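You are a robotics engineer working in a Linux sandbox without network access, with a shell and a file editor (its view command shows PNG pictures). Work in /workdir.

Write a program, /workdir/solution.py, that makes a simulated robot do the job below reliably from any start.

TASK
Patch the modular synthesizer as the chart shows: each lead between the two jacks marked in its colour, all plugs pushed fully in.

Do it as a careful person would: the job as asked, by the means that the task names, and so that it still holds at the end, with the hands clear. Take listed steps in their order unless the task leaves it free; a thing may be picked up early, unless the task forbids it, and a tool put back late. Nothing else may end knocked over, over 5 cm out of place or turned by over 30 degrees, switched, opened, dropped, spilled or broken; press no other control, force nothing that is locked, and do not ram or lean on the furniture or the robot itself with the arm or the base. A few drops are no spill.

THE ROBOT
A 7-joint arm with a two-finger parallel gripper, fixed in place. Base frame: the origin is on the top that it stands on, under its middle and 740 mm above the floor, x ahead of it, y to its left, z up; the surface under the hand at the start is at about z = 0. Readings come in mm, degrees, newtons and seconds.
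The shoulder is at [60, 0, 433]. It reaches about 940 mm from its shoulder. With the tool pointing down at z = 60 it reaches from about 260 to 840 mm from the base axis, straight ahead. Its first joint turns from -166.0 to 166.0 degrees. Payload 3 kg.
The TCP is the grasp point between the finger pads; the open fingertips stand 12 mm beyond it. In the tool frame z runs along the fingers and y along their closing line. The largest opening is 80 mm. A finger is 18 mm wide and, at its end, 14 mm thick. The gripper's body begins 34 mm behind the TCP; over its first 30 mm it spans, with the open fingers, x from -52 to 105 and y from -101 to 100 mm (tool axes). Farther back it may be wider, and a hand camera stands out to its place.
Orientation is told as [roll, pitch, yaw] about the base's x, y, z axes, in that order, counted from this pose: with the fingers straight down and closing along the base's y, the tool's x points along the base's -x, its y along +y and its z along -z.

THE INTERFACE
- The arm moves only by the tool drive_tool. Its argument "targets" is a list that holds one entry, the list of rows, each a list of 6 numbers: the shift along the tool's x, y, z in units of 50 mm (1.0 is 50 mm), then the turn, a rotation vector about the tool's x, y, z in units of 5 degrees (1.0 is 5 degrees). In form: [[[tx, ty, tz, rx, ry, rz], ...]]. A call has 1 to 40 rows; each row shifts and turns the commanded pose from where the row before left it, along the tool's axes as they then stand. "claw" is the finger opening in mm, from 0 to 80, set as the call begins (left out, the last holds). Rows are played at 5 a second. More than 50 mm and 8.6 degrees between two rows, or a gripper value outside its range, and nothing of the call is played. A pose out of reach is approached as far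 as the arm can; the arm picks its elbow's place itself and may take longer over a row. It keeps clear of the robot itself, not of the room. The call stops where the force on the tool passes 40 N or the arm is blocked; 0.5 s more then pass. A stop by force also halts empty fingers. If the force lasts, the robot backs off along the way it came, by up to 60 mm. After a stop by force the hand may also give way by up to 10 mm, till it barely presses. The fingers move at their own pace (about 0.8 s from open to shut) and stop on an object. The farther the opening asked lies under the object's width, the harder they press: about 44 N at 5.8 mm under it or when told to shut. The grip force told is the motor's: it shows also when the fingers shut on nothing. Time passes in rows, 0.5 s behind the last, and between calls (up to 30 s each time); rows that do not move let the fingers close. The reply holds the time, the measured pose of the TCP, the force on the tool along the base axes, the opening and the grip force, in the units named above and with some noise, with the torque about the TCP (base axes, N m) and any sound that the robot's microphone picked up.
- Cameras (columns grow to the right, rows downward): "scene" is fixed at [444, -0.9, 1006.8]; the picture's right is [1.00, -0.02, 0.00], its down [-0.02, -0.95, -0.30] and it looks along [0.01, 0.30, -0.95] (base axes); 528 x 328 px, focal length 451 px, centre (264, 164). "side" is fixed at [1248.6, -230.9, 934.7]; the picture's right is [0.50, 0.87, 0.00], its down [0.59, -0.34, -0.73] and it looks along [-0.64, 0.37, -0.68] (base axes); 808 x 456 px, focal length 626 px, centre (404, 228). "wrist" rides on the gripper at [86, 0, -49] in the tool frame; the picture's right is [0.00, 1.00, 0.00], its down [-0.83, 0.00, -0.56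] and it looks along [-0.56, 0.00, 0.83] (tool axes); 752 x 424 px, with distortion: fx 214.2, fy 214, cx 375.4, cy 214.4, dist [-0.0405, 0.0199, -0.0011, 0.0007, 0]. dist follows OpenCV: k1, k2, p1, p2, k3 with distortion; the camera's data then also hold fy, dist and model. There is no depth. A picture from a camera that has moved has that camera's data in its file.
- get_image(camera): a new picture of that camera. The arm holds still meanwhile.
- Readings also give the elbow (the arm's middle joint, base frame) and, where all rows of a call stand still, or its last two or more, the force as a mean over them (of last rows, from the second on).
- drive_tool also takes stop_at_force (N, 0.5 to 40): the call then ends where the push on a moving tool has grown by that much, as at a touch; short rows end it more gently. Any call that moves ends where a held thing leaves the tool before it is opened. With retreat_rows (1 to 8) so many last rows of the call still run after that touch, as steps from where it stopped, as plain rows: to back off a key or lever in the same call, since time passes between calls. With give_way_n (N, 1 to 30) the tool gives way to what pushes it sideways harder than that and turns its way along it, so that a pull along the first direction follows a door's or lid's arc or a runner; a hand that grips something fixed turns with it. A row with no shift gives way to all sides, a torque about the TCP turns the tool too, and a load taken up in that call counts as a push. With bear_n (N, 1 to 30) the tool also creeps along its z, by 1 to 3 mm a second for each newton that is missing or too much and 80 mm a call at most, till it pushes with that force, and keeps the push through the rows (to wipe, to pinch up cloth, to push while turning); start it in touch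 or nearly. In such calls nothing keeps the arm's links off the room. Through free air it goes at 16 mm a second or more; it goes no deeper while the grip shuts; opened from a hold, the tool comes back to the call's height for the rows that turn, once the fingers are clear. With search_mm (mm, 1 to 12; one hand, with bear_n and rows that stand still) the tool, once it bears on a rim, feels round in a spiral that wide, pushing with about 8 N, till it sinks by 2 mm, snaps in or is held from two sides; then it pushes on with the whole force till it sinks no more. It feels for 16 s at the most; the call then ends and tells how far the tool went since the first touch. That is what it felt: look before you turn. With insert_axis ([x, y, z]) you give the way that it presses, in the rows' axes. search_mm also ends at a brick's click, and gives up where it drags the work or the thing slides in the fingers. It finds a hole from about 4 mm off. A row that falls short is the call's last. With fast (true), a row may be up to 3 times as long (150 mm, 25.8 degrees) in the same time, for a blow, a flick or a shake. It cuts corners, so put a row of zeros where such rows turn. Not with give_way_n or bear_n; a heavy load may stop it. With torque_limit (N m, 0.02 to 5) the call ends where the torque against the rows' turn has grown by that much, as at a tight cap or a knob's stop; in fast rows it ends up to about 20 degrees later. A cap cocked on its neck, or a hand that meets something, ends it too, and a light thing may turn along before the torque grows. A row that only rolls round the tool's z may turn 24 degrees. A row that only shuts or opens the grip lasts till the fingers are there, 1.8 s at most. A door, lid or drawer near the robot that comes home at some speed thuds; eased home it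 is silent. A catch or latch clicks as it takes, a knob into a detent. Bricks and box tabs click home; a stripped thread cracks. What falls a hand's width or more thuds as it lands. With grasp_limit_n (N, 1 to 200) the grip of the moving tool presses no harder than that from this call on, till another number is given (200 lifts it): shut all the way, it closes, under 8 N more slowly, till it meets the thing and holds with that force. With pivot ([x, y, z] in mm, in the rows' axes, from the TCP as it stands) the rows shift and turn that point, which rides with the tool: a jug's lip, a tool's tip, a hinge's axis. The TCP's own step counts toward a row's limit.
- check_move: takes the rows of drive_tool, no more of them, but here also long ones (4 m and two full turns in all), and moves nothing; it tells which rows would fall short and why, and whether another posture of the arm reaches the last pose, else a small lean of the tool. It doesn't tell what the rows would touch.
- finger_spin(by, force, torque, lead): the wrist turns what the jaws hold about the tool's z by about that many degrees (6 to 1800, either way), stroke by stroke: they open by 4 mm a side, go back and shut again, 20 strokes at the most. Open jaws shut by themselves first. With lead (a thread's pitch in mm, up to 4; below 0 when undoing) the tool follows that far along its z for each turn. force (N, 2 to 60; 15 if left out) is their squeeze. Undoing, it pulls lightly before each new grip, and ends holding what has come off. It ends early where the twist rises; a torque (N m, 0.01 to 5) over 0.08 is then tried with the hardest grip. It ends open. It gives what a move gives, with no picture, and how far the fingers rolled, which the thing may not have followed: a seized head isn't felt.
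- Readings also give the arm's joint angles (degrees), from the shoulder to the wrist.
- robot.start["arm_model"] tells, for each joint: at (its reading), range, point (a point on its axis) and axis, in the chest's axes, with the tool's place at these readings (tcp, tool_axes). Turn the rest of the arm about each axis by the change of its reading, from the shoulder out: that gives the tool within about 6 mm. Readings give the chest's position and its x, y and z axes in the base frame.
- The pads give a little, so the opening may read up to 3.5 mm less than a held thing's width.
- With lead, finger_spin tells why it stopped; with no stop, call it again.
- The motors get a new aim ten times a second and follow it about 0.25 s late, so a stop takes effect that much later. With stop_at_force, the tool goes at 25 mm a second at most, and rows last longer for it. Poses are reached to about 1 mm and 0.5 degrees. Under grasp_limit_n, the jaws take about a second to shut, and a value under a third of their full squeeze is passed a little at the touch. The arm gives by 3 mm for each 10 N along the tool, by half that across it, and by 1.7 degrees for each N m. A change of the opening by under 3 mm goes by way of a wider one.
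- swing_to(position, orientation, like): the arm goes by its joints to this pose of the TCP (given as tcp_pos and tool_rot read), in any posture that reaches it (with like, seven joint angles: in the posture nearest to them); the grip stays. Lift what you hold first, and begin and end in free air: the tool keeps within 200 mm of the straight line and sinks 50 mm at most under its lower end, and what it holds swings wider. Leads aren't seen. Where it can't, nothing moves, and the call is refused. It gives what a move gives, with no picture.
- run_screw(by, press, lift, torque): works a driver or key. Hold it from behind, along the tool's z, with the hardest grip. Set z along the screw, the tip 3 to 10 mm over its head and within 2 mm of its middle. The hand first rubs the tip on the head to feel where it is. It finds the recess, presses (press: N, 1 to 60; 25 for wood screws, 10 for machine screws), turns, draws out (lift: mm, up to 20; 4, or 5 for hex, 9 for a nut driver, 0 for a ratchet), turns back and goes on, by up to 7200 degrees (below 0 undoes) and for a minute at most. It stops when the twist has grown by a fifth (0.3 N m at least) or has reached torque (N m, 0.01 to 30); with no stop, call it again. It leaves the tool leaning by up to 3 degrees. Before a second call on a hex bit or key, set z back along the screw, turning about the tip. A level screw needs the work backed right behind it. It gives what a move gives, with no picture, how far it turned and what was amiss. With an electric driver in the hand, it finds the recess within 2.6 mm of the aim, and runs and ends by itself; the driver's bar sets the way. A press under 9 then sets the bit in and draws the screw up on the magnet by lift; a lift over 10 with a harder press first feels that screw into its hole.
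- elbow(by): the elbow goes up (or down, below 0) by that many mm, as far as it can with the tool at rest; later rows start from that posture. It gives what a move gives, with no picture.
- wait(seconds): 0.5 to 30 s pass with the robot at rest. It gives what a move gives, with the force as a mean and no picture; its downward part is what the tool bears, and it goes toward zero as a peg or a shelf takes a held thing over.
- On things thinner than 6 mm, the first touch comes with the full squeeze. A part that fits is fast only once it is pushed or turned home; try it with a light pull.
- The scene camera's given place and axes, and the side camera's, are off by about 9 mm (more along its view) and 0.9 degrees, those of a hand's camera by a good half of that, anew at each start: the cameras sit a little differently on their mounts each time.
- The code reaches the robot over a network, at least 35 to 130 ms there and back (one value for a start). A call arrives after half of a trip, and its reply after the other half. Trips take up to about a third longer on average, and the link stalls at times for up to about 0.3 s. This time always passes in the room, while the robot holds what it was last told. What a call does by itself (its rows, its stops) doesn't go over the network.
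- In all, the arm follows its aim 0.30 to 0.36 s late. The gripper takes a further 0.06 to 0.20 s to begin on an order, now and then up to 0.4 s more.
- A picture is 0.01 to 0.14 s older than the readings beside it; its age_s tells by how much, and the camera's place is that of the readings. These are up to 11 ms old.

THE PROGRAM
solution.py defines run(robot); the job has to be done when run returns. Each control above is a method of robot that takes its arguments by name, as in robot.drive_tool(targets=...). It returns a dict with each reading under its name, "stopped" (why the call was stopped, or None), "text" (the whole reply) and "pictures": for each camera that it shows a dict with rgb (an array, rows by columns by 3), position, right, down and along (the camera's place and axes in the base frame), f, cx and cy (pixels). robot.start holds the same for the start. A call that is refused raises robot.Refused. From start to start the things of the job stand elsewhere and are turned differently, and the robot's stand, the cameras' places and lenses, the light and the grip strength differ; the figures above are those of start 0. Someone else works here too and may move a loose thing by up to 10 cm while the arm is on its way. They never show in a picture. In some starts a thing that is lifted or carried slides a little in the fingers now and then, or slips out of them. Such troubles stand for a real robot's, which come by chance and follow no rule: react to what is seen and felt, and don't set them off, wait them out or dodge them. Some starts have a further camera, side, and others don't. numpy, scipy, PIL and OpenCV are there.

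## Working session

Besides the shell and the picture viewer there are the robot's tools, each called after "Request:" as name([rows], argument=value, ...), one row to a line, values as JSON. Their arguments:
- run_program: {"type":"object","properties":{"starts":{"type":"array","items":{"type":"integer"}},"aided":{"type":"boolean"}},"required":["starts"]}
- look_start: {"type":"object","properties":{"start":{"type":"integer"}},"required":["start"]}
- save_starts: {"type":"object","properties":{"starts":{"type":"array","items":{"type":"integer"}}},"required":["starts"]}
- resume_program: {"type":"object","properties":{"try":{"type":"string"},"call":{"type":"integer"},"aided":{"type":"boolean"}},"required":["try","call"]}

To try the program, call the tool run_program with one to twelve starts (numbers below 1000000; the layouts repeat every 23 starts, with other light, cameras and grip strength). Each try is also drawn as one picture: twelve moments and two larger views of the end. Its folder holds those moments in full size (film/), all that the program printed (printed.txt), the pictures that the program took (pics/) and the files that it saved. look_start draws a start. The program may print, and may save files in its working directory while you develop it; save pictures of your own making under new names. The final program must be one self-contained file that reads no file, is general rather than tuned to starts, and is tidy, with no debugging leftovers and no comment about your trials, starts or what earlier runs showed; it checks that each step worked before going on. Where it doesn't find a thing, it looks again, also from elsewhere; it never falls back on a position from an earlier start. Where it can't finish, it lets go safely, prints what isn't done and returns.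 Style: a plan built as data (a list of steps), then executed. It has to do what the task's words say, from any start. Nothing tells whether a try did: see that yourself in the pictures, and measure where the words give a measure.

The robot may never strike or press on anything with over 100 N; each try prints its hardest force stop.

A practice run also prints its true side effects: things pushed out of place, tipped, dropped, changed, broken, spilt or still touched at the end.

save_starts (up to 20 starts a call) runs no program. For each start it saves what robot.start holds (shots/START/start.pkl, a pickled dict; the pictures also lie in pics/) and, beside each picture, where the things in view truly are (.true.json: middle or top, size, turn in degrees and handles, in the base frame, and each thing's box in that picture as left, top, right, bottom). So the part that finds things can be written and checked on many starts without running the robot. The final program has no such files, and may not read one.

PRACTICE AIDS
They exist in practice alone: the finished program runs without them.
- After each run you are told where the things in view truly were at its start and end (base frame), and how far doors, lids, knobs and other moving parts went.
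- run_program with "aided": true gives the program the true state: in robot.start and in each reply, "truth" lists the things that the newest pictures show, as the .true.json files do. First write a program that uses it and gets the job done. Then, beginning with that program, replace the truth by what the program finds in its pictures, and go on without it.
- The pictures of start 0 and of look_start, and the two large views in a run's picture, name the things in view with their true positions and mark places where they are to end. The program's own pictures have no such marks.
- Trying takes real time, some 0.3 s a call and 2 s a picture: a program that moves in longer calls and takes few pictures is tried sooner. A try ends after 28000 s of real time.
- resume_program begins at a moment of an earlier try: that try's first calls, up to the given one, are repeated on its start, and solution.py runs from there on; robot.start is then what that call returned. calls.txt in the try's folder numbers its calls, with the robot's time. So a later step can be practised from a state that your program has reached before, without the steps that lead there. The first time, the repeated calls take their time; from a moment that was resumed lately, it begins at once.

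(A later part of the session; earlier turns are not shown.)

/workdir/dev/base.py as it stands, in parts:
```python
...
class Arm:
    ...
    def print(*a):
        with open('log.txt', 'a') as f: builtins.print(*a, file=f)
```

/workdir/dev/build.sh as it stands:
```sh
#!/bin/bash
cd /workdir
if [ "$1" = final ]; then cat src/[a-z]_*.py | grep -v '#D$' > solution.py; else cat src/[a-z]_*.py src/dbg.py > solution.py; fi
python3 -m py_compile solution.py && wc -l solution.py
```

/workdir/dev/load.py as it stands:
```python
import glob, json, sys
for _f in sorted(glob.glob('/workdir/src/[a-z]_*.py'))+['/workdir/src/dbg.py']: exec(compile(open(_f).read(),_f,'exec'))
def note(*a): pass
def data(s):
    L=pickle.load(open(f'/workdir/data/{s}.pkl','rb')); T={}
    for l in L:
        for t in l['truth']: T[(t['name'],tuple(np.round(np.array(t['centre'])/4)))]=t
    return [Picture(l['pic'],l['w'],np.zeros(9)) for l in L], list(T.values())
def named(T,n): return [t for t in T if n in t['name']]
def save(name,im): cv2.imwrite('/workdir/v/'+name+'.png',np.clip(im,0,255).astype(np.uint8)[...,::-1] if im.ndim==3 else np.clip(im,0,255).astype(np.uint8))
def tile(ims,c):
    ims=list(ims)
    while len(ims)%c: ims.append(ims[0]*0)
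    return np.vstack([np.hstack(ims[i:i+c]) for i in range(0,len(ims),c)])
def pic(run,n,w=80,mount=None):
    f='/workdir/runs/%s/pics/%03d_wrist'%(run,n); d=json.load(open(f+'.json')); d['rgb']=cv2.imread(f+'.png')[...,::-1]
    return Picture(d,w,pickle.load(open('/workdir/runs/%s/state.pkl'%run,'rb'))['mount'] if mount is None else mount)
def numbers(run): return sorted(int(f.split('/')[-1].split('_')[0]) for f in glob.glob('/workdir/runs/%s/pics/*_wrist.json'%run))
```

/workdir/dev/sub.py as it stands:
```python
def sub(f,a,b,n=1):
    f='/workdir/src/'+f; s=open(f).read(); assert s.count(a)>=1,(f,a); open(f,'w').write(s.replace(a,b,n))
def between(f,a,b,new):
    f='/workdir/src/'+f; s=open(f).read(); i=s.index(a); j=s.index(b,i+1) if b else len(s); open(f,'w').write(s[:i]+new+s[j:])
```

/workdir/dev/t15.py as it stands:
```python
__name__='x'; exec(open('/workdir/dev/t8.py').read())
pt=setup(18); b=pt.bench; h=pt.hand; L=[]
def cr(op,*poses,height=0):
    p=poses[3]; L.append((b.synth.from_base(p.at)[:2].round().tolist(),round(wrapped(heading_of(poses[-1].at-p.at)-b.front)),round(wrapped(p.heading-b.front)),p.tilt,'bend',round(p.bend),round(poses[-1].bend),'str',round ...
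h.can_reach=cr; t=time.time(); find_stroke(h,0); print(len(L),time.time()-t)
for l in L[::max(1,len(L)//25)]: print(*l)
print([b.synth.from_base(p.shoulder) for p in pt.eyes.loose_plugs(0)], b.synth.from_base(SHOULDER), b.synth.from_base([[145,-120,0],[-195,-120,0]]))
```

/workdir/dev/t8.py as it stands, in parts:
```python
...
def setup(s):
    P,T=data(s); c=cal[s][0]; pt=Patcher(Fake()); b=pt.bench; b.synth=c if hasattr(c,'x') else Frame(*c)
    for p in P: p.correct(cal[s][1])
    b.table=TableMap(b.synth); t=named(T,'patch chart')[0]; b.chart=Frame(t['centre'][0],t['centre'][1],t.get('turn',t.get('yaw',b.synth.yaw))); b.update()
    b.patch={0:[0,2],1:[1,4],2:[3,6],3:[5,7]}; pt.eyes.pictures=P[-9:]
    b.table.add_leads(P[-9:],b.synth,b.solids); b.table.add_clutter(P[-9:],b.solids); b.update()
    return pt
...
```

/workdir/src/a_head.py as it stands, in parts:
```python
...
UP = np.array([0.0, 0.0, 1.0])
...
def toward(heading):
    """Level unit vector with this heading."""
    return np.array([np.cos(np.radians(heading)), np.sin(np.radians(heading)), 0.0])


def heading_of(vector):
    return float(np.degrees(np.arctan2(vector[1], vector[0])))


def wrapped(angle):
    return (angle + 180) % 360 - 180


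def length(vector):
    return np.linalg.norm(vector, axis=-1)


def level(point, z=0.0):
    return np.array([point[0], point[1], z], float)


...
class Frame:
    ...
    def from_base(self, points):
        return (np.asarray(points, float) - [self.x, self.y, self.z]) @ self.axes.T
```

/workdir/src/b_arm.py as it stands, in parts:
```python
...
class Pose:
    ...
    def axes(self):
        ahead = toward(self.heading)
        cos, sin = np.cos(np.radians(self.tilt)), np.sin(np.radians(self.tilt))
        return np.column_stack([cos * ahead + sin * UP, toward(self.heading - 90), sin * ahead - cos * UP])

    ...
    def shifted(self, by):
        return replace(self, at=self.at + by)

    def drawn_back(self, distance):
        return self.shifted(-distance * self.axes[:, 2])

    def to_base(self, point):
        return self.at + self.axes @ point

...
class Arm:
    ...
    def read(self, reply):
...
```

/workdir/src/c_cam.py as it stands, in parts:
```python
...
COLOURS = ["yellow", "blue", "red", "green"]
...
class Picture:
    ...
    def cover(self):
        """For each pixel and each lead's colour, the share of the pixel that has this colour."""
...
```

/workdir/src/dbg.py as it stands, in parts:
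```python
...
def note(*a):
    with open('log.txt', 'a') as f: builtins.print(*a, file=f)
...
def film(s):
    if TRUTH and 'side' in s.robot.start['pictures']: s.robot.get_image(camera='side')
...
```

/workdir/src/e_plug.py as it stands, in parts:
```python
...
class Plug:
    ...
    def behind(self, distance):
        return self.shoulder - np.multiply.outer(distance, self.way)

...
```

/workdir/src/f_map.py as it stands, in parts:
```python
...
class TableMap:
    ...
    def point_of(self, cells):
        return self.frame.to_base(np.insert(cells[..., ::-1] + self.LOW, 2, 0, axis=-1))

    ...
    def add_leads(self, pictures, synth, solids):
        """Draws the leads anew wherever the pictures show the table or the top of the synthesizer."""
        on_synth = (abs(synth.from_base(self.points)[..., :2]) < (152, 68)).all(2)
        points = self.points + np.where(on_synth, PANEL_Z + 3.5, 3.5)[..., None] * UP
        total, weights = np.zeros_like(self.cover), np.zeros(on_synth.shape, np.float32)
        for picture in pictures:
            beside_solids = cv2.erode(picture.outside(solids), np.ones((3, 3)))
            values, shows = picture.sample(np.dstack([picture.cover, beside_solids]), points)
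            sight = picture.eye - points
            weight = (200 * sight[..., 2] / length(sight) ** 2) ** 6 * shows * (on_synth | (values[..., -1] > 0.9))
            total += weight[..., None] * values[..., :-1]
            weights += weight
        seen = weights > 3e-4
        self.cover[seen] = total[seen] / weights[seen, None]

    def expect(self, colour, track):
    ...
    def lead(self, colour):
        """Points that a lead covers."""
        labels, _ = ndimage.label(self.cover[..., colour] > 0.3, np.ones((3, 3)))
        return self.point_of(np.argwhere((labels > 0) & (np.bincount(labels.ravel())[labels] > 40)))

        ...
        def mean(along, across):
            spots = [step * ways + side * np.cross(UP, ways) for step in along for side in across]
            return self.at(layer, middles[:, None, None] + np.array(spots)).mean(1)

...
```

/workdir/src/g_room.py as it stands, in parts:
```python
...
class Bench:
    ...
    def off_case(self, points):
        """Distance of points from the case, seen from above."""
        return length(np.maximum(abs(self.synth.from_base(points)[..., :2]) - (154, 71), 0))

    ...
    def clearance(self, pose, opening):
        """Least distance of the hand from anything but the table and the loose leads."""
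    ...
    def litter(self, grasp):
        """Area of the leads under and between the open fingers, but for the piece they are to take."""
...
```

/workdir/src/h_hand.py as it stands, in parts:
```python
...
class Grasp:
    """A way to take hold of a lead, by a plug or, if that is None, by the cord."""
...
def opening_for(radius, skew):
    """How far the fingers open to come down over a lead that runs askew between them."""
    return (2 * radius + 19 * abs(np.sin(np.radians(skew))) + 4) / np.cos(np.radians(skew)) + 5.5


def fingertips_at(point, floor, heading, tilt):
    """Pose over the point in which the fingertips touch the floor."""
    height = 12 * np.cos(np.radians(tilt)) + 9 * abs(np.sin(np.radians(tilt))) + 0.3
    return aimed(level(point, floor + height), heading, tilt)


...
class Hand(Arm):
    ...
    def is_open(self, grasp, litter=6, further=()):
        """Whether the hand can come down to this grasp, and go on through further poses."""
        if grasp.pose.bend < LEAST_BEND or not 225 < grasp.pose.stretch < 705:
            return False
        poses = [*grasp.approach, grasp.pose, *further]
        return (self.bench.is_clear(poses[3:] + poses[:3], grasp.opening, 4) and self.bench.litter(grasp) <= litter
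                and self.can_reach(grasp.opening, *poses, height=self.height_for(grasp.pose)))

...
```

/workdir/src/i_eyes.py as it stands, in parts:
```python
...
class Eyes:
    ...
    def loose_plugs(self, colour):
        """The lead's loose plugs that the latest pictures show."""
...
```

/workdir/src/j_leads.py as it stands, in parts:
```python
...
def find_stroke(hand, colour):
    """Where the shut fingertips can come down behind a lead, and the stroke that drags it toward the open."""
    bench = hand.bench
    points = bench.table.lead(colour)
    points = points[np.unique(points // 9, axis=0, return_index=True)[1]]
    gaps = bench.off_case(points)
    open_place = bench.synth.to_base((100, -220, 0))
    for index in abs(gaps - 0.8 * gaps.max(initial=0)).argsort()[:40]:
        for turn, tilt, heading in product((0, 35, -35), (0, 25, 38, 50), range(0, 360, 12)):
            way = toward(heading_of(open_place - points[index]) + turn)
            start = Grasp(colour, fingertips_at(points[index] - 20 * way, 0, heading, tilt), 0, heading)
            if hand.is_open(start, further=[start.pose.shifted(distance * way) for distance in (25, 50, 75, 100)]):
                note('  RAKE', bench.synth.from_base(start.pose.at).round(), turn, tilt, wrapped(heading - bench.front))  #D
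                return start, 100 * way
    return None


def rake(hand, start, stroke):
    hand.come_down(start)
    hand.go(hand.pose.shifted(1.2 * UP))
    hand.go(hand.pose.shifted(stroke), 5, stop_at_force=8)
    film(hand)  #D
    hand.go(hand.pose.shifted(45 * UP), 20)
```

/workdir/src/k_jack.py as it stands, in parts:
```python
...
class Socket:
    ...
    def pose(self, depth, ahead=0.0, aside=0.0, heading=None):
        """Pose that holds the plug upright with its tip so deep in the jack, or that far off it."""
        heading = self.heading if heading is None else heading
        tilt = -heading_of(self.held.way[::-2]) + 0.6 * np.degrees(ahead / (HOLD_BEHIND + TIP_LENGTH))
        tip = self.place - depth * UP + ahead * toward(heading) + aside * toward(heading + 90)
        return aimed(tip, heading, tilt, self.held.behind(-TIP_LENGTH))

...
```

View /workdir/v/a.png

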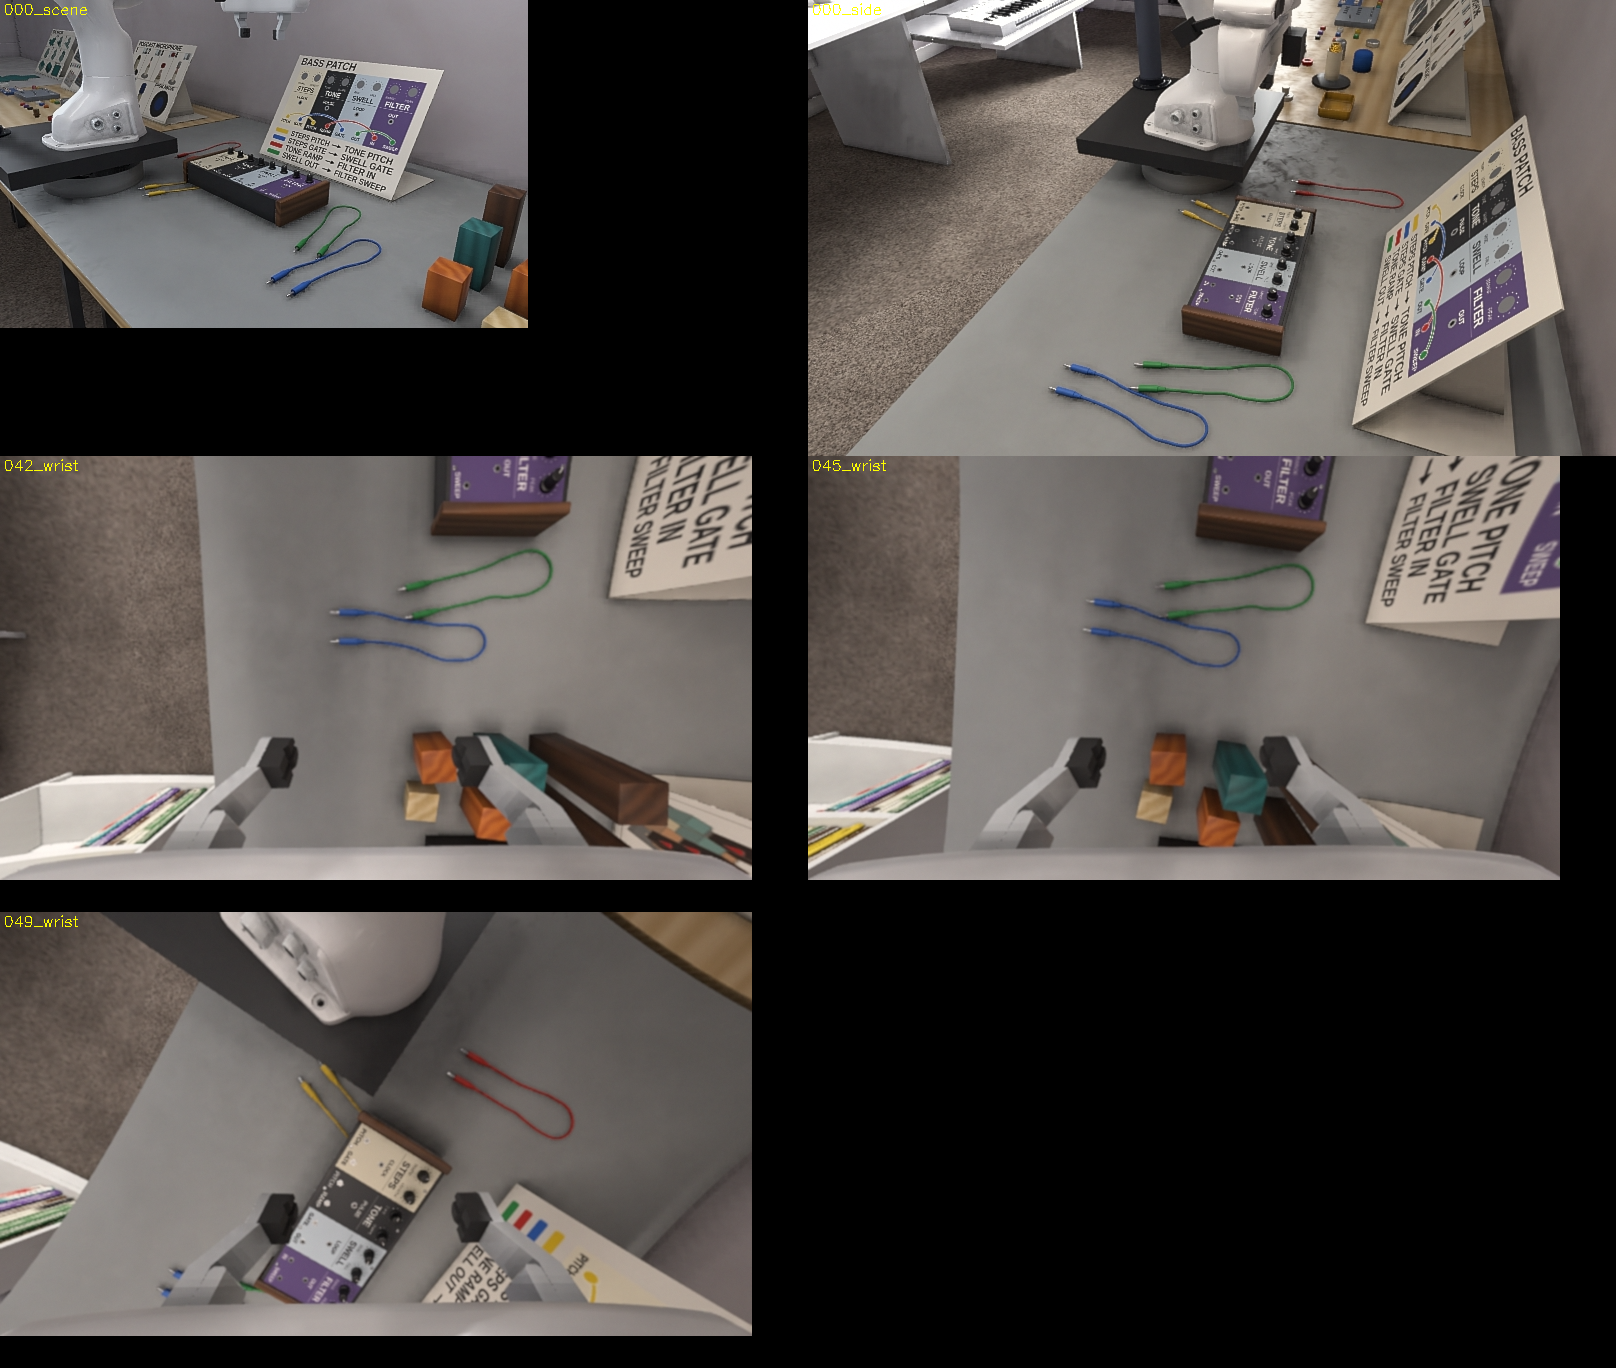

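```bash
cd /workdir && cat > dev/t16.py <<'EOF'
__name__='x'; exec(open('/workdir/dev/t8.py').read())
pt=setup(18); b=pt.bench; h=pt.hand
pl=pt.eyes.loose_plugs(0)[0]
for name,pt_ in (('plug7',pl.behind(7)),('rake',pl.behind(0)+b.synth.axes[0]*-18)):
  print(name)
  for t in (35,42,49):
    row=[]
    for hd in range(198,265,6):
        p=fingertips_at(pt_,0,b.front+hd,t); op=opening_for(4.75,hd-162) if name!='rake' else 0; op=min(abs(op),80)
        row.append('%d:%d/%d/%d/%d b%d'%(hd,b.clearance(p,op),b.clearance(p.shifted(14*UP),op),b.clearance(p.shifted(14*UP).drawn_back(40),op),b.clearance(p.shifted(50*UP),op),p.bend))
    print(t,*row,'s%d'%p.stretch)
EOF
python3 dev/t16.py
```

```text
plug7
35 198:-23/-23/-9/-9 b0 204:-22/-21/-9/-9 b3 210:-18/-18/-9/-9 b5 216:-11/-11/-5/-8 b7 222:-7/-8/0/-6 b9 228:-3/-5/7/0 b11 234:2/0/16/3 b12 240:7/5/26/8 b14 246:6/13/28/17 b15 252:2/7/28/24 b15 258:0/3/27/28 b16 264:-2/0/25/28 b16 s295
42 198:-24/-23/-12/-9 b10 204:-20/-20/-9/-9 b13 210:-14/-13/-9/-9 b15 216:-9/-9/-3/-8 b17 222:-5/-7/3/-6 b19 228:0/-4/12/0 b21 234:7/2/23/4 b23 240:12/10/28/12 b24 246:7/13/28/19 b25 252:3/7/27/23 b26 258:0/3/20/24 b26 264:-2/0/17/23 b26 s320
49 198:-24/-23/-14/-14 b20 204:-18/-18/-9/-11 b22 210:-12/-13/-5/-9 b25 216:-5/-8/0/-7 b27 222:-1/-6/8/-5 b29 228:5/0/18/0 b31 234:13/5/28/6 b32 240:14/14/28/14 b33 246:9/13/28/18 b34 252:4/7/23/22 b35 258:0/3/15/19 b36 264:-2/0/9/18 b36 s346
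rake
35 198:-23/-23/-9/-9 b0 204:-22/-23/-9/-9 b1 210:-22/-23/-9/-9 b4 216:-22/-22/-9/-9 b6 222:-20/-19/-9/-8 b7 228:-13/-13/-5/-9 b9 234:-8/-9/0/-7 b10 240:-4/-6/7/-1 b11 246:-2/0/17/2 b12 252:-2/5/27/8 b12 258:-2/9/28/17 b13 264:-2/5/26/19 b13 s281
42 198:-24/-23/-13/-9 b9 204:-23/-22/-13/-9 b12 210:-23/-22/-11/-9 b14 216:-21/-21/-9/-9 b16 222:-16/-15/-9/-9 b18 228:-11/-11/-3/-9 b19 234:-6/-8/4/-7 b20 240:0/-5/13/0 b21 246:4/1/24/4 b22 252:5/10/28/12 b23 258:5/9/24/16 b23 264:3/5/19/17 b23 s305
49 198:-24/-23/-22/-14 b19 204:-23/-22/-19/-14 b22 210:-23/-23/-12/-15 b24 216:-20/-20/-9/-11 b26 222:-13/-14/-4/-8 b27 228:-6/-7/0/-9 b29 234:-2/-6/10/-6 b30 240:5/0/21/0 b31 246:13/4/28/6 b32 252:10/14/28/15 b33 258:6/9/20/15 b33 264:4/5/13/17 b33 s331
```

```bash
cd /workdir && cat > /tmp/e3.py <<'EOF'
exec(open('/workdir/dev/sub.py').read())
between('j_leads.py','    for index in abs(gaps - 0.8','    return None\n\n\ndef rake','''    for point in points[abs(gaps - 0.8 * gaps.max(initial=0)).argsort()[:40]]:
        way = toward(heading_of(open_place - point))
        for aside, tilt, heading in product((0, 8, -8), (0, 25, 40, 49), range(0, 360, 8)):
            start = Grasp(colour, fingertips_at(point - 17 * way + aside * np.cross(UP, way), 0, heading, tilt), 0, heading)
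            if hand.is_open(start, further=[start.pose.shifted(distance * way) for distance in (25, 50, 75, 100)]):
                note('  RAKE', bench.synth.from_base(start.pose.at).round(), aside, tilt, wrapped(heading - bench.front))  #D
                return start, 100 * way
''')
sub('j_leads.py','''    film(hand)  #D''','''    film(hand); note('  raked', length(hand.pose.at - start.pose.at), hand.stopped, hand.force)  #D''')
EOF
python3 /tmp/e3.py; dev/build.sh; python3 dev/t15.py
```

```text
1779 solution.py
0 2.273314952850342
[array([-137.8, -172.4,    5.5]), array([-176., -160.,    5.])] [-307.9 -153.9  433. ] [[-185.9  -71.8    0. ]
 [-194.1 -411.7    0. ]]
```

```bash
cd /workdir && cat > dev/t16.py <<'EOF'
__name__='x'; exec(open('/workdir/dev/t8.py').read())
pt=setup(18); b=pt.bench; h=pt.hand
P=b.table.lead(0); q=b.synth.from_base(P); print(len(P), q.min(0), q.max(0), b.off_case(P).max())
for x,y,hd in ((-154,-175,246),(-154,-178,250)):
    g=Grasp(0,fingertips_at(b.synth.to_base((x,y,0)),0,b.front+hd,49),0,0); way=toward(b.synth.yaw-11)
    print([round(b.clearance(p,0)) for p in g.approach+[g.pose]+[g.pose.shifted(d*way) for d in (25,50,100)]], b.litter(g))
EOF
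python3 dev/t16.py
```

```text
3635 [-182. -176.    0.] [577. -51.   0.] 423.0
[15, 8, 8, 15, 23, 28, 28] 33
[16, 14, 14, 16, 23, 27, 28] 27
```

```bash
cd /workdir && cat > /tmp/e3.py <<'EOF'
exec(open('/workdir/dev/sub.py').read())
sub('j_leads.py','hand.is_open(start, further=[','hand.is_open(start, 35, [')
sub('f_map.py','''        self.cover[seen] = total[seen] / weights[seen, None]
''','''        cover = total / np.maximum(weights, 3e-4)[..., None]
        broad = cv2.dilate(cv2.erode(cv2.GaussianBlur(cover, None, 2), np.ones((25, 25))), np.ones((41, 41)))
        self.cover[seen] = (cover * (cover > 2.2 * broad))[seen]
''')
sub('f_map.py','''or the top of the synthesizer."""''','''or the panel; broad patches are no leads."""''')
EOF
python3 /tmp/e3.py; dev/build.sh; python3 dev/t15.py; cat > dev/t16.py <<'EOF'
__name__='x'; exec(open('/workdir/dev/t8.py').read())
for s in range(23):
    pt=setup(s); b=pt.bench; P,T=data(s); out=[]
    for c in range(4):
        q=b.table.lead(c); m=np.mean([t['centre'] for t in T if t['name'] in (COLOURS[c]+' patch lead',)],0)
        far=length(q-level(m))>170; out.append((len(q),int(far.sum()),len(pt.eyes.loose_plugs(c))))
    print(s,out)
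EOF
python3 dev/t16.py
```

```text
1781 solution.py
26 32.86222743988037
[-155.0, -168.0] 77 -109 49 bend 33 47 str 330 q7 14 cl 7
[-156.0, -168.0] 77 -109 49 bend 33 47 str 329 q7 14 cl 7
[-155.0, -170.0] 79 -109 49 bend 33 47 str 331 q7 13 cl 9
[-153.0, -162.0] 79 -117 49 bend 32 46 str 327 q7 24 cl 9
[-156.0, -178.0] 79 -109 49 bend 33 47 str 331 q7 11 cl 14
[-156.0, -178.0] 79 -101 49 bend 34 48 str 332 q7 3 cl 12
[-156.0, -178.0] 79 -93 49 bend 33 47 str 332 q7 -5 cl 5
[-154.0, -170.0] 79 -109 49 bend 33 47 str 331 q7 14 cl 9
[-154.0, -170.0] 79 -101 49 bend 34 48 str 333 q7 6 cl 4
[-152.0, -162.0] 79 -117 49 bend 32 46 str 328 q7 24 cl 8
[-155.0, -178.0] 79 -109 49 bend 33 47 str 332 q7 11 cl 15
[-155.0, -178.0] 79 -101 49 bend 34 48 str 333 q7 3 cl 11
[-155.0, -178.0] 79 -93 49 bend 34 48 str 332 q7 -5 cl 5
[-156.0, -173.0] 80 -109 49 bend 33 47 str 330 q7 12 cl 12
[-156.0, -173.0] 80 -101 49 bend 33 48 str 332 q7 4 cl 7
[-154.0, -165.0] 80 -109 49 bend 33 47 str 330 q7 15 cl 5
[-157.0, -181.0] 80 -109 49 bend 33 47 str 331 q7 9 cl 13
[-157.0, -181.0] 80 -101 49 bend 33 48 str 332 q7 1 cl 14
[-157.0, -181.0] 80 -93 49 bend 33 47 str 331 q7 -7 cl 7
[-154.0, -173.0] 79 -109 49 bend 33 47 str 332 q7 12 cl 12
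[-154.0, -173.0] 79 -101 49 bend 34 48 str 333 q7 4 cl 7
[-152.0, -165.0] 79 -109 49 bend 33 47 str 332 q7 15 cl 5
[-155.0, -181.0] 79 -93 40 bend 21 35 str 299 q7 -7 cl 4
[-155.0, -181.0] 79 -109 49 bend 34 47 str 332 q7 9 cl 14
[-155.0, -181.0] 79 -101 49 bend 34 48 str 333 q7 1 cl 15
[-155.0, -181.0] 79 -93 49 bend 34 48 str 333 q7 -7 cl 8
[array([-137.8, -172.4,    5.5]), array([-176., -160.,    5.])] [-307.9 -153.9  433. ] [[-185.9  -71.8    0. ]
 [-194.1 -411.7    0. ]]
0 [(3309, 92, 2), (2838, 0, 2), (3115, 0, 2), (2370, 0, 2)]
1 [(3385, 0, 2), (2953, 0, 2), (2902, 0, 2), (1783, 0, 2)]
2 [(2425, 125, 2), (2992, 0, 2), (3244, 0, 2), (2723, 0, 2)]
3 [(3908, 317, 2), (2953, 0, 2), (3187, 0, 2), (1945, 0, 2)]
4 [(2824, 0, 2), (2787, 0, 2), (3160, 0, 2), (2468, 0, 2)]
5 [(2026, 45, 2), (3057, 0, 2), (3160, 0, 2), (2652, 0, 2)]
6 [(3980, 0, 2), (2281, 0, 2), (3204, 0, 2), (2344, 0, 2)]
7 [(3296, 41, 2), (2937, 0, 2), (3169, 0, 2), (1513, 0, 2)]
8 [(1916, 0, 2), (2312, 0, 2), (2489, 0, 2), (2235, 0, 2)]
9 [(3561, 0, 2), (2456, 0, 2), (3440, 0, 2), (2735, 0, 2)]
10 [(3593, 58, 2), (3088, 0, 2), (3276, 0, 2), (2561, 0, 2)]
11 [(3501, 0, 2), (2868, 0, 2), (2996, 0, 2), (1358, 0, 2)]
12 [(3079, 84, 2), (3408, 0, 2), (3391, 0, 2), (2788, 0, 2)]
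13 [(2619, 0, 2), (2885, 0, 2), (3033, 0, 2), (2645, 0, 2)]
14 [(3262, 0, 2), (2853, 0, 2), (3130, 0, 2), (2394, 0, 2)]
15 [(2925, 0, 2), (2968, 0, 2), (3084, 0, 2), (2772, 82, 2)]
16 [(3359, 0, 2), (2955, 0, 2), (3461, 0, 2), (2788, 0, 2)]
17 [(3593, 361, 2), (3052, 0, 2), (3145, 0, 2), (1921, 0, 2)]
18 [(1771, 0, 2), (2730, 0, 2), (3080, 0, 2), (2516, 0, 2)]
19 [(1710, 0, 2), (2762, 0, 2), (3208, 0, 2), (2250, 0, 2)]
20 [(3392, 0, 2), (3147, 0, 2), (3188, 0, 2), (2504, 0, 2)]
21 [(1299, 0, 2), (2918, 0, 2), (3095, 0, 2), (2641, 0, 2)]
22 [(3306, 72, 2), (3287, 0, 2), (3197, 0, 2), (2640, 0, 2)]
```

```bash
cd /workdir && cat > /tmp/e3.py <<'EOF'
exec(open('/workdir/dev/sub.py').read())
between('f_map.py','        labels, _ = ndimage.label(self.cover[..., colour] > 0.3','    def plugs','''        layer = self.cover[..., colour]
        labels, count = ndimage.label(layer > 0.3, np.ones((3, 3)))
        return self.point_of(np.argwhere(np.bincount(labels[layer > 0.58], minlength=count + 1)[labels] > 20))

''')
EOF
python3 /tmp/e3.py; dev/build.sh; python3 dev/t16.py | grep -v '^[0-9]* \[\(([0-9]*, 0, 2),* *\)*\]$'
```

```text
1782 solution.py
3 [(3946, 355, 2), (2953, 0, 2), (3187, 0, 2), (1945, 0, 2)]
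15 [(2925, 0, 2), (2968, 0, 2), (3084, 0, 2), (2772, 82, 2)]
```

Request:
run_program(starts=[17,18,3,20,16,1,7,10], aided=true)

```text
start 17: the program ran to its end; ended at 831 s after 506 calls; force stops 0; side effects: none; picture: runs/020_start17/film.png
truly, at the start (base frame, mm): yellow patch lead middle [249.0, 179.0, 12.0]; yellow plug middle [154.0, 112.0, 5.0], turned 156.0 degrees; yellow plug middle [189.0, 95.0, 5.0], turned 156.0 degrees; blue patch lead middle [545.0, 223.0, 2.0]; blue plug middle [507.0, 112.0, 5.0], turned 171.0 degrees; blue plug middle [546.0, 106.0, 5.0], turned 171.0 degrees; red patch lead middle [72.0, 393.0, 2.0]; red plug middle [-14.0, 314.0, 5.0], turned 143.0 degrees; red plug middle [17.0, 289.0, 5.0], turned 143.0 degrees; green patch lead middle [407.0, 233.0, 2.0]; green plug middle [381.0, 119.0, 5.0], turned 178.0 degrees; green plug middle [422.0, 117.0, 5.0], turned 177.0 degrees; modular synthesizer middle [297.0, 299.0, 34.0], turned 15.0 degrees; patch chart middle [411.0, 550.0, 133.0], turned 8.0 degrees
truly, at the end (base frame, mm): yellow patch lead middle [222.0, 281.0, 93.0]; yellow plug middle [259.0, 242.0, 63.0], turned 51.0 degrees; yellow plug middle [192.0, 224.0, 63.0], turned 43.0 degrees; blue patch lead middle [262.0, 310.0, 87.0]; blue plug middle [327.0, 261.0, 63.0], turned 35.0 degrees; blue plug middle [225.0, 233.0, 63.0], turned -146.0 degrees; red patch lead middle [326.0, 239.0, 63.0]; red plug middle [293.0, 252.0, 63.0], turned -174.0 degrees; red plug middle [395.0, 279.0, 63.0], turned -20.0 degrees; green patch lead middle [372.0, 333.0, 98.0]; green plug middle [428.0, 288.0, 63.0], turned 153.0 degrees; green plug middle [361.0, 270.0, 63.0], turned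 65.0 degrees
All leads are patched.

start 18: the program ran to its end; ended at 1067 s after 689 calls; force stops 1, the hardest at 40 N; side effects: patch green a is still touched; picture: runs/020_start18/film.png
truly, at the start (base frame, mm): yellow patch lead middle [171.0, -188.0, 2.0]; yellow plug middle [66.0, -135.0, 5.0], turned 73.0 degrees; yellow plug middle [55.0, -173.0, 5.0], turned 73.0 degrees; blue patch lead middle [154.0, -597.0, 2.0]; blue plug middle [39.0, -566.0, 5.0], turned 91.0 degrees; blue plug middle [39.0, -606.0, 5.0], turned 91.0 degrees; red patch lead middle [357.0, -2.0, 2.0]; red plug middle [240.0, 7.0, 5.0], turned 96.0 degrees; red plug middle [244.0, -32.0, 5.0], turned 96.0 degrees; green patch lead middle [247.0, -515.0, 2.0]; green plug middle [130.0, -527.0, 5.0], turned 106.0 degrees; green plug middle [141.0, -566.0, 5.0], turned 106.0 degrees; modular synthesizer middle [221.0, -304.0, 34.0], turned -89.0 degrees; patch chart middle [510.0, -327.0, 133.0], turned -91.0 degrees
truly, at the end (base frame, mm): yellow patch lead middle [139.0, -244.0, 54.0]; yellow plug middle [205.0, -169.0, 63.0], turned -98.0 degrees; yellow plug middle [18.0, -252.0, 5.0], turned 114.0 degrees; blue patch lead middle [224.0, -255.0, 68.0]; blue plug middle [97.0, -341.0, 9.0], turned -50.0 degrees; blue plug middle [201.0, -204.0, 63.0], turned 119.0 degrees; red patch lead middle [150.0, -303.0, 69.0]; red plug middle [193.0, -274.0, 63.0], turned 85.0 degrees; red plug middle [182.0, -378.0, 63.0], turned -158.0 degrees; green patch lead middle [204.0, -422.0, 150.0]; green plug middle [180.0, -413.0, 218.0], turned -66.0 degrees; green plug middle [186.0, -343.0, 63.0], turned 93.0 degrees; modular synthesizer middle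 [237.0, -296.0, 34.0], turned -96.0 degrees; patch chart middle [510.0, -327.0, 133.0], turned -91.0 degrees; orange block middle [162.0, -760.0, 30.0], turned -85.0 degrees; teal block middle [252.0, -760.0, 45.0], turned -91.0 degrees
Could not free the yellow lead from under the case: it keeps lying badly.
Could not plug the yellow lead into jack 3: the arm fell short of a pose.

start 3: the program ran to its end; ended at 1056 s after 648 calls; force stops 0; side effects: none; picture: runs/020_start3/film.png
truly, at the start (base frame, mm): yellow patch lead middle [287.0, -68.0, 2.0]; yellow plug middle [172.0, -46.0, 5.0], turned 89.0 degrees; yellow plug middle [171.0, -86.0, 5.0], turned 89.0 degrees; blue patch lead middle [161.0, -527.0, 2.0]; blue plug middle [53.0, -571.0, 5.0], turned 121.0 degrees; blue plug middle [74.0, -605.0, 5.0], turned 122.0 degrees; red patch lead middle [307.0, 36.0, 2.0]; red plug middle [189.0, 33.0, 5.0], turned 102.0 degrees; red plug middle [197.0, -6.0, 5.0], turned 102.0 degrees; green patch lead middle [251.0, -456.0, 3.0]; green plug middle [139.0, -494.0, 5.0], turned 115.0 degrees; green plug middle [165.0, -535.0, 5.0], turned 124.0 degrees; patch chart middle [506.0, -235.0, 133.0], turned -96.0 degrees; modular synthesizer middle [267.0, -295.0, 34.0], turned -81.0 degrees
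truly, at the end (base frame, mm): yellow patch lead middle [265.0, -244.0, 95.0]; yellow plug middle [216.0, -253.0, 63.0], turned -29.0 degrees; yellow plug middle [202.0, -185.0, 63.0], turned -43.0 degrees; blue patch lead middle [286.0, -271.0, 97.0]; blue plug middle [230.0, -322.0, 63.0], turned -51.0 degrees; blue plug middle [209.0, -219.0, 63.0], turned -82.0 degrees; red patch lead middle [288.0, -302.0, 100.0]; red plug middle [223.0, -288.0, 63.0], turned 100.0 degrees; red plug middle [244.0, -390.0, 63.0], turned -105.0 degrees; green patch lead middle [211.0, -351.0, 65.0]; green plug middle [250.0, -425.0, 63.0], turned -149.0 degrees; green plug middle [237.0, -356.0, 63.0], turned 139.0 degrees
All leads are patched.

start 20: the program ran to its end; ended at 1245 s after 759 calls; force stops 0; side effects: none; picture: runs/020_start20/film.png
truly, at the start (base frame, mm): yellow patch lead middle [250.0, 167.0, 2.0]; yellow plug middle [180.0, 83.0, 5.0], turned 134.0 degrees; yellow plug middle [208.0, 55.0, 5.0], turned 134.0 degrees; blue patch lead middle [753.0, -124.0, 2.0]; blue plug middle [638.0, -148.0, 5.0], turned 111.0 degrees; blue plug middle [652.0, -185.0, 5.0], turned 111.0 degrees; red patch lead middle [211.0, 352.0, 2.0]; red plug middle [156.0, 248.0, 5.0], turned 162.0 degrees; red plug middle [193.0, 236.0, 5.0], turned 162.0 degrees; green patch lead middle [495.0, -102.0, 2.0]; green plug middle [380.0, -123.0, 5.0], turned 111.0 degrees; green plug middle [394.0, -161.0, 5.0], turned 111.0 degrees; patch chart middle [552.0, 290.0, 133.0], turned -44.0 degrees; modular synthesizer middle [410.0, 64.0, 34.0], turned -58.0 degrees
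truly, at the end (base frame, mm): yellow patch lead middle [371.0, 93.0, 78.0]; yellow plug middle [342.0, 84.0, 63.0], turned -111.0 degrees; yellow plug middle [305.0, 142.0, 63.0], turned -145.0 degrees; blue patch lead middle [411.0, 106.0, 78.0]; blue plug middle [324.0, 114.0, 63.0], turned 147.0 degrees; blue plug middle [380.0, 25.0, 63.0], turned 119.0 degrees; red patch lead middle [361.0, 76.0, 105.0]; red plug middle [361.0, 55.0, 63.0], turned 153.0 degrees; red plug middle [418.0, -34.0, 63.0], turned -178.0 degrees; green patch lead middle [429.0, -45.0, 87.0]; green plug middle [436.0, -64.0, 65.0], turned 46.0 degrees; green plug middle [399.0, -5.0, 63.0], turned -161.0 degrees; orange block middle [652.0, -352.0, 30.0], turned -40.0 degrees; teal block middle [716.0, -289.0, 45.0], turned -46.0 degrees
All leads are patched.

start 16: the program ran to its end; ended at 248 s after 98 calls; force stops 0; side effects: none; picture: runs/020_start16/film.png
truly, at the start (base frame, mm): yellow patch lead middle [206.0, -120.0, 2.0]; yellow plug middle [100.0, -170.0, 5.0], turned 125.0 degrees; yellow plug middle [123.0, -203.0, 5.0], turned 125.0 degrees; blue patch lead middle [270.0, -550.0, 2.0]; blue plug middle [155.0, -575.0, 5.0], turned 112.0 degrees; blue plug middle [170.0, -612.0, 5.0], turned 112.0 degrees; red patch lead middle [342.0, 89.0, 2.0]; red plug middle [225.0, 77.0, 5.0], turned 106.0 degrees; red plug middle [236.0, 38.0, 5.0], turned 106.0 degrees; green patch lead middle [170.0, -488.0, 2.0]; green plug middle [68.0, -430.0, 5.0], turned 70.0 degrees; green plug middle [55.0, -468.0, 5.0], turned 70.0 degrees; patch chart middle [531.0, -222.0, 133.0], turned -86.0 degrees; modular synthesizer middle [274.0, -302.0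, 34.0], turned -92.0 degrees
truly, at the end (base frame, mm): yellow patch lead middle [203.0, -122.0, 22.0]; yellow plug middle [112.0, -113.0, 5.0], turned 91.0 degrees; yellow plug middle [98.0, -130.0, 7.0], turned 123.0 degrees; blue patch lead middle [270.0, -550.0, 2.0]; blue plug middle [155.0, -575.0, 5.0], turned 112.0 degrees; blue plug middle [170.0, -612.0, 5.0], turned 112.0 degrees; red patch lead middle [342.0, 89.0, 2.0]; red plug middle [225.0, 77.0, 5.0], turned 106.0 degrees; red plug middle [236.0, 38.0, 5.0], turned 106.0 degrees; green patch lead middle [170.0, -488.0, 2.0]; green plug middle [68.0, -430.0, 5.0], turned 70.0 degrees; green plug middle [55.0, -468.0, 5.0], turned 70.0 degrees; modular synthesizer middle [286.0, -298.0, 34.0], turned -97.0 degrees; patch chart middle [531.0, -222.0, 133.0], turned -86.0 degrees

start 1: the program ran to its end; ended at 676 s after 444 calls; force stops 0; side effects: none; picture: runs/020_start1/film.png
truly, at the start (base frame, mm): yellow patch lead middle [108.0, 390.0, 4.0]; yellow plug middle [102.0, 273.0, 5.0], turned -175.0 degrees; yellow plug middle [141.0, 279.0, 5.0], turned -170.0 degrees; blue patch lead middle [706.0, 272.0, 2.0]; blue plug middle [665.0, 163.0, 5.0], turned 169.0 degrees; blue plug middle [704.0, 155.0, 5.0], turned 169.0 degrees; red patch lead middle [65.0, 394.0, 2.0]; red plug middle [-1.0, 310.0, 5.0], turned 160.0 degrees; red plug middle [17.0, 278.0, 5.0], turned 151.0 degrees; green patch lead middle [442.0, 226.0, 2.0]; green plug middle [431.0, 109.0, 5.0], turned -176.0 degrees; green plug middle [471.0, 112.0, 5.0], turned -176.0 degrees; modular synthesizer middle [360.0, 302.0, 34.0], turned 6.0 degrees
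truly, at the end (base frame, mm): yellow patch lead middle [315.0, 295.0, 89.0]; yellow plug middle [312.0, 250.0, 63.0], turned -129.0 degrees; blue patch lead middle [311.0, 288.0, 100.0]; blue plug middle [278.0, 247.0, 63.0], turned -178.0 degrees; blue plug middle [382.0, 258.0, 63.0], turned -19.0 degrees; red patch lead middle [372.0, 283.0, 76.0]; red plug middle [347.0, 254.0, 63.0], turned -171.0 degrees; red plug middle [451.0, 265.0, 63.0], turned 163.0 degrees; green patch lead middle [428.0, 278.0, 89.0]; green plug middle [487.0, 269.0, 63.0], turned 87.0 degrees; green plug middle [417.0, 262.0, 63.0], turned -15.0 degrees
All leads are patched.

start 7: the program ran to its end; ended at 835 s after 486 calls; force stops 1, the hardest at 40 N; side effects: patch yellow b is still touched; patch blue lead is still touched; picture: runs/020_start7/film.png
truly, at the start (base frame, mm): yellow patch lead middle [266.0, 115.0, 2.0]; yellow plug middle [208.0, 13.0, 5.0], turned 160.0 degrees; yellow plug middle [246.0, 0.0, 5.0], turned 160.0 degrees; blue patch lead middle [515.0, -320.0, 2.0]; blue plug middle [398.0, -334.0, 5.0], turned 106.0 degrees; blue plug middle [409.0, -372.0, 5.0], turned 106.0 degrees; red patch lead middle [351.0, 214.0, 3.0]; red plug middle [236.0, 187.0, 5.0], turned 114.0 degrees; red plug middle [259.0, 139.0, 6.0], turned 118.0 degrees; green patch lead middle [479.0, -142.0, 2.0]; green plug middle [392.0, -221.0, 5.0], turned 142.0 degrees; green plug middle [424.0, -245.0, 5.0], turned 142.0 degrees; modular synthesizer middle [461.0, -47.0, 34.0], turned -46.0 degrees; patch chart middle [685.0, 29.0, 133.0], turned -51.0 degrees
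truly, at the end (base frame, mm): yellow patch lead middle [273.0, 111.0, 2.0]; yellow plug middle [208.0, 12.0, 5.0], turned 160.0 degrees; yellow plug middle [244.0, 2.0, 5.0], turned 140.0 degrees; blue patch lead middle [379.0, -64.0, 61.0]; blue plug middle [373.0, -21.0, 63.0], turned -161.0 degrees; blue plug middle [450.0, -93.0, 63.0], turned -148.0 degrees; red patch lead middle [444.0, -76.0, 82.0]; red plug middle [424.0, -69.0, 63.0], turned 91.0 degrees; red plug middle [501.0, -141.0, 63.0], turned -21.0 degrees; green patch lead middle [469.0, -114.0, 91.0]; green plug middle [475.0, -116.0, 63.0], turned -137.0 degrees; green plug middle [526.0, -164.0, 63.0], turned 123.0 degrees; modular synthesizer middle [468.0, -47.0, 34.0], turned -43.0 degrees; patch chart middle [685.0, 29.0, 133.0], turned -51.0 degrees

start 10: the program ran to its end; ended at 927 s after 480 calls; force stops 0; side effects: none; picture: runs/020_start10/film.png
truly, at the start (base frame, mm): yellow patch lead middle [170.0, 274.0, 2.0]; yellow plug middle [171.0, 157.0, 5.0], turned -170.0 degrees; yellow plug middle [210.0, 164.0, 5.0], turned -170.0 degrees; blue patch lead middle [644.0, 242.0, 4.0]; blue plug middle [670.0, 124.0, 5.0], turned -162.0 degrees; blue plug middle [701.0, 144.0, 5.0], turned -161.0 degrees; red patch lead middle [215.0, 189.0, 3.0]; red plug middle [193.0, 77.0, 5.0], turned 171.0 degrees; red plug middle [233.0, 71.0, 5.0], turned 171.0 degrees; green patch lead middle [593.0, 186.0, 2.0]; green plug middle [508.0, 106.0, 5.0], turned 143.0 degrees; green plug middle [540.0, 82.0, 5.0], turned 143.0 degrees; modular synthesizer middle [399.0, 306.0, 34.0], turned -6.0 degrees
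truly, at the end (base frame, mm): yellow patch lead middle [305.0, 225.0, 59.0]; yellow plug middle [343.0, 266.0, 65.0], turned -31.0 degrees; yellow plug middle [273.0, 273.0, 63.0], turned -158.0 degrees; blue patch lead middle [431.0, 268.0, 98.0]; blue plug middle [386.0, 223.0, 19.0], turned -53.0 degrees; blue plug middle [384.0, 215.0, 28.0], turned 163.0 degrees; red patch lead middle [388.0, 237.0, 62.0]; red plug middle [378.0, 262.0, 63.0], turned 176.0 degrees; red plug middle [482.0, 252.0, 63.0], turned -104.0 degrees; green patch lead middle [592.0, 188.0, 2.0]; green plug middle [508.0, 106.0, 5.0], turned 143.0 degrees; green plug middle [540.0, 82.0, 5.0], turned 144.0 degrees; modular synthesizer middle [399.0, 306.0, 34.0], turned -6.0 degrees
```

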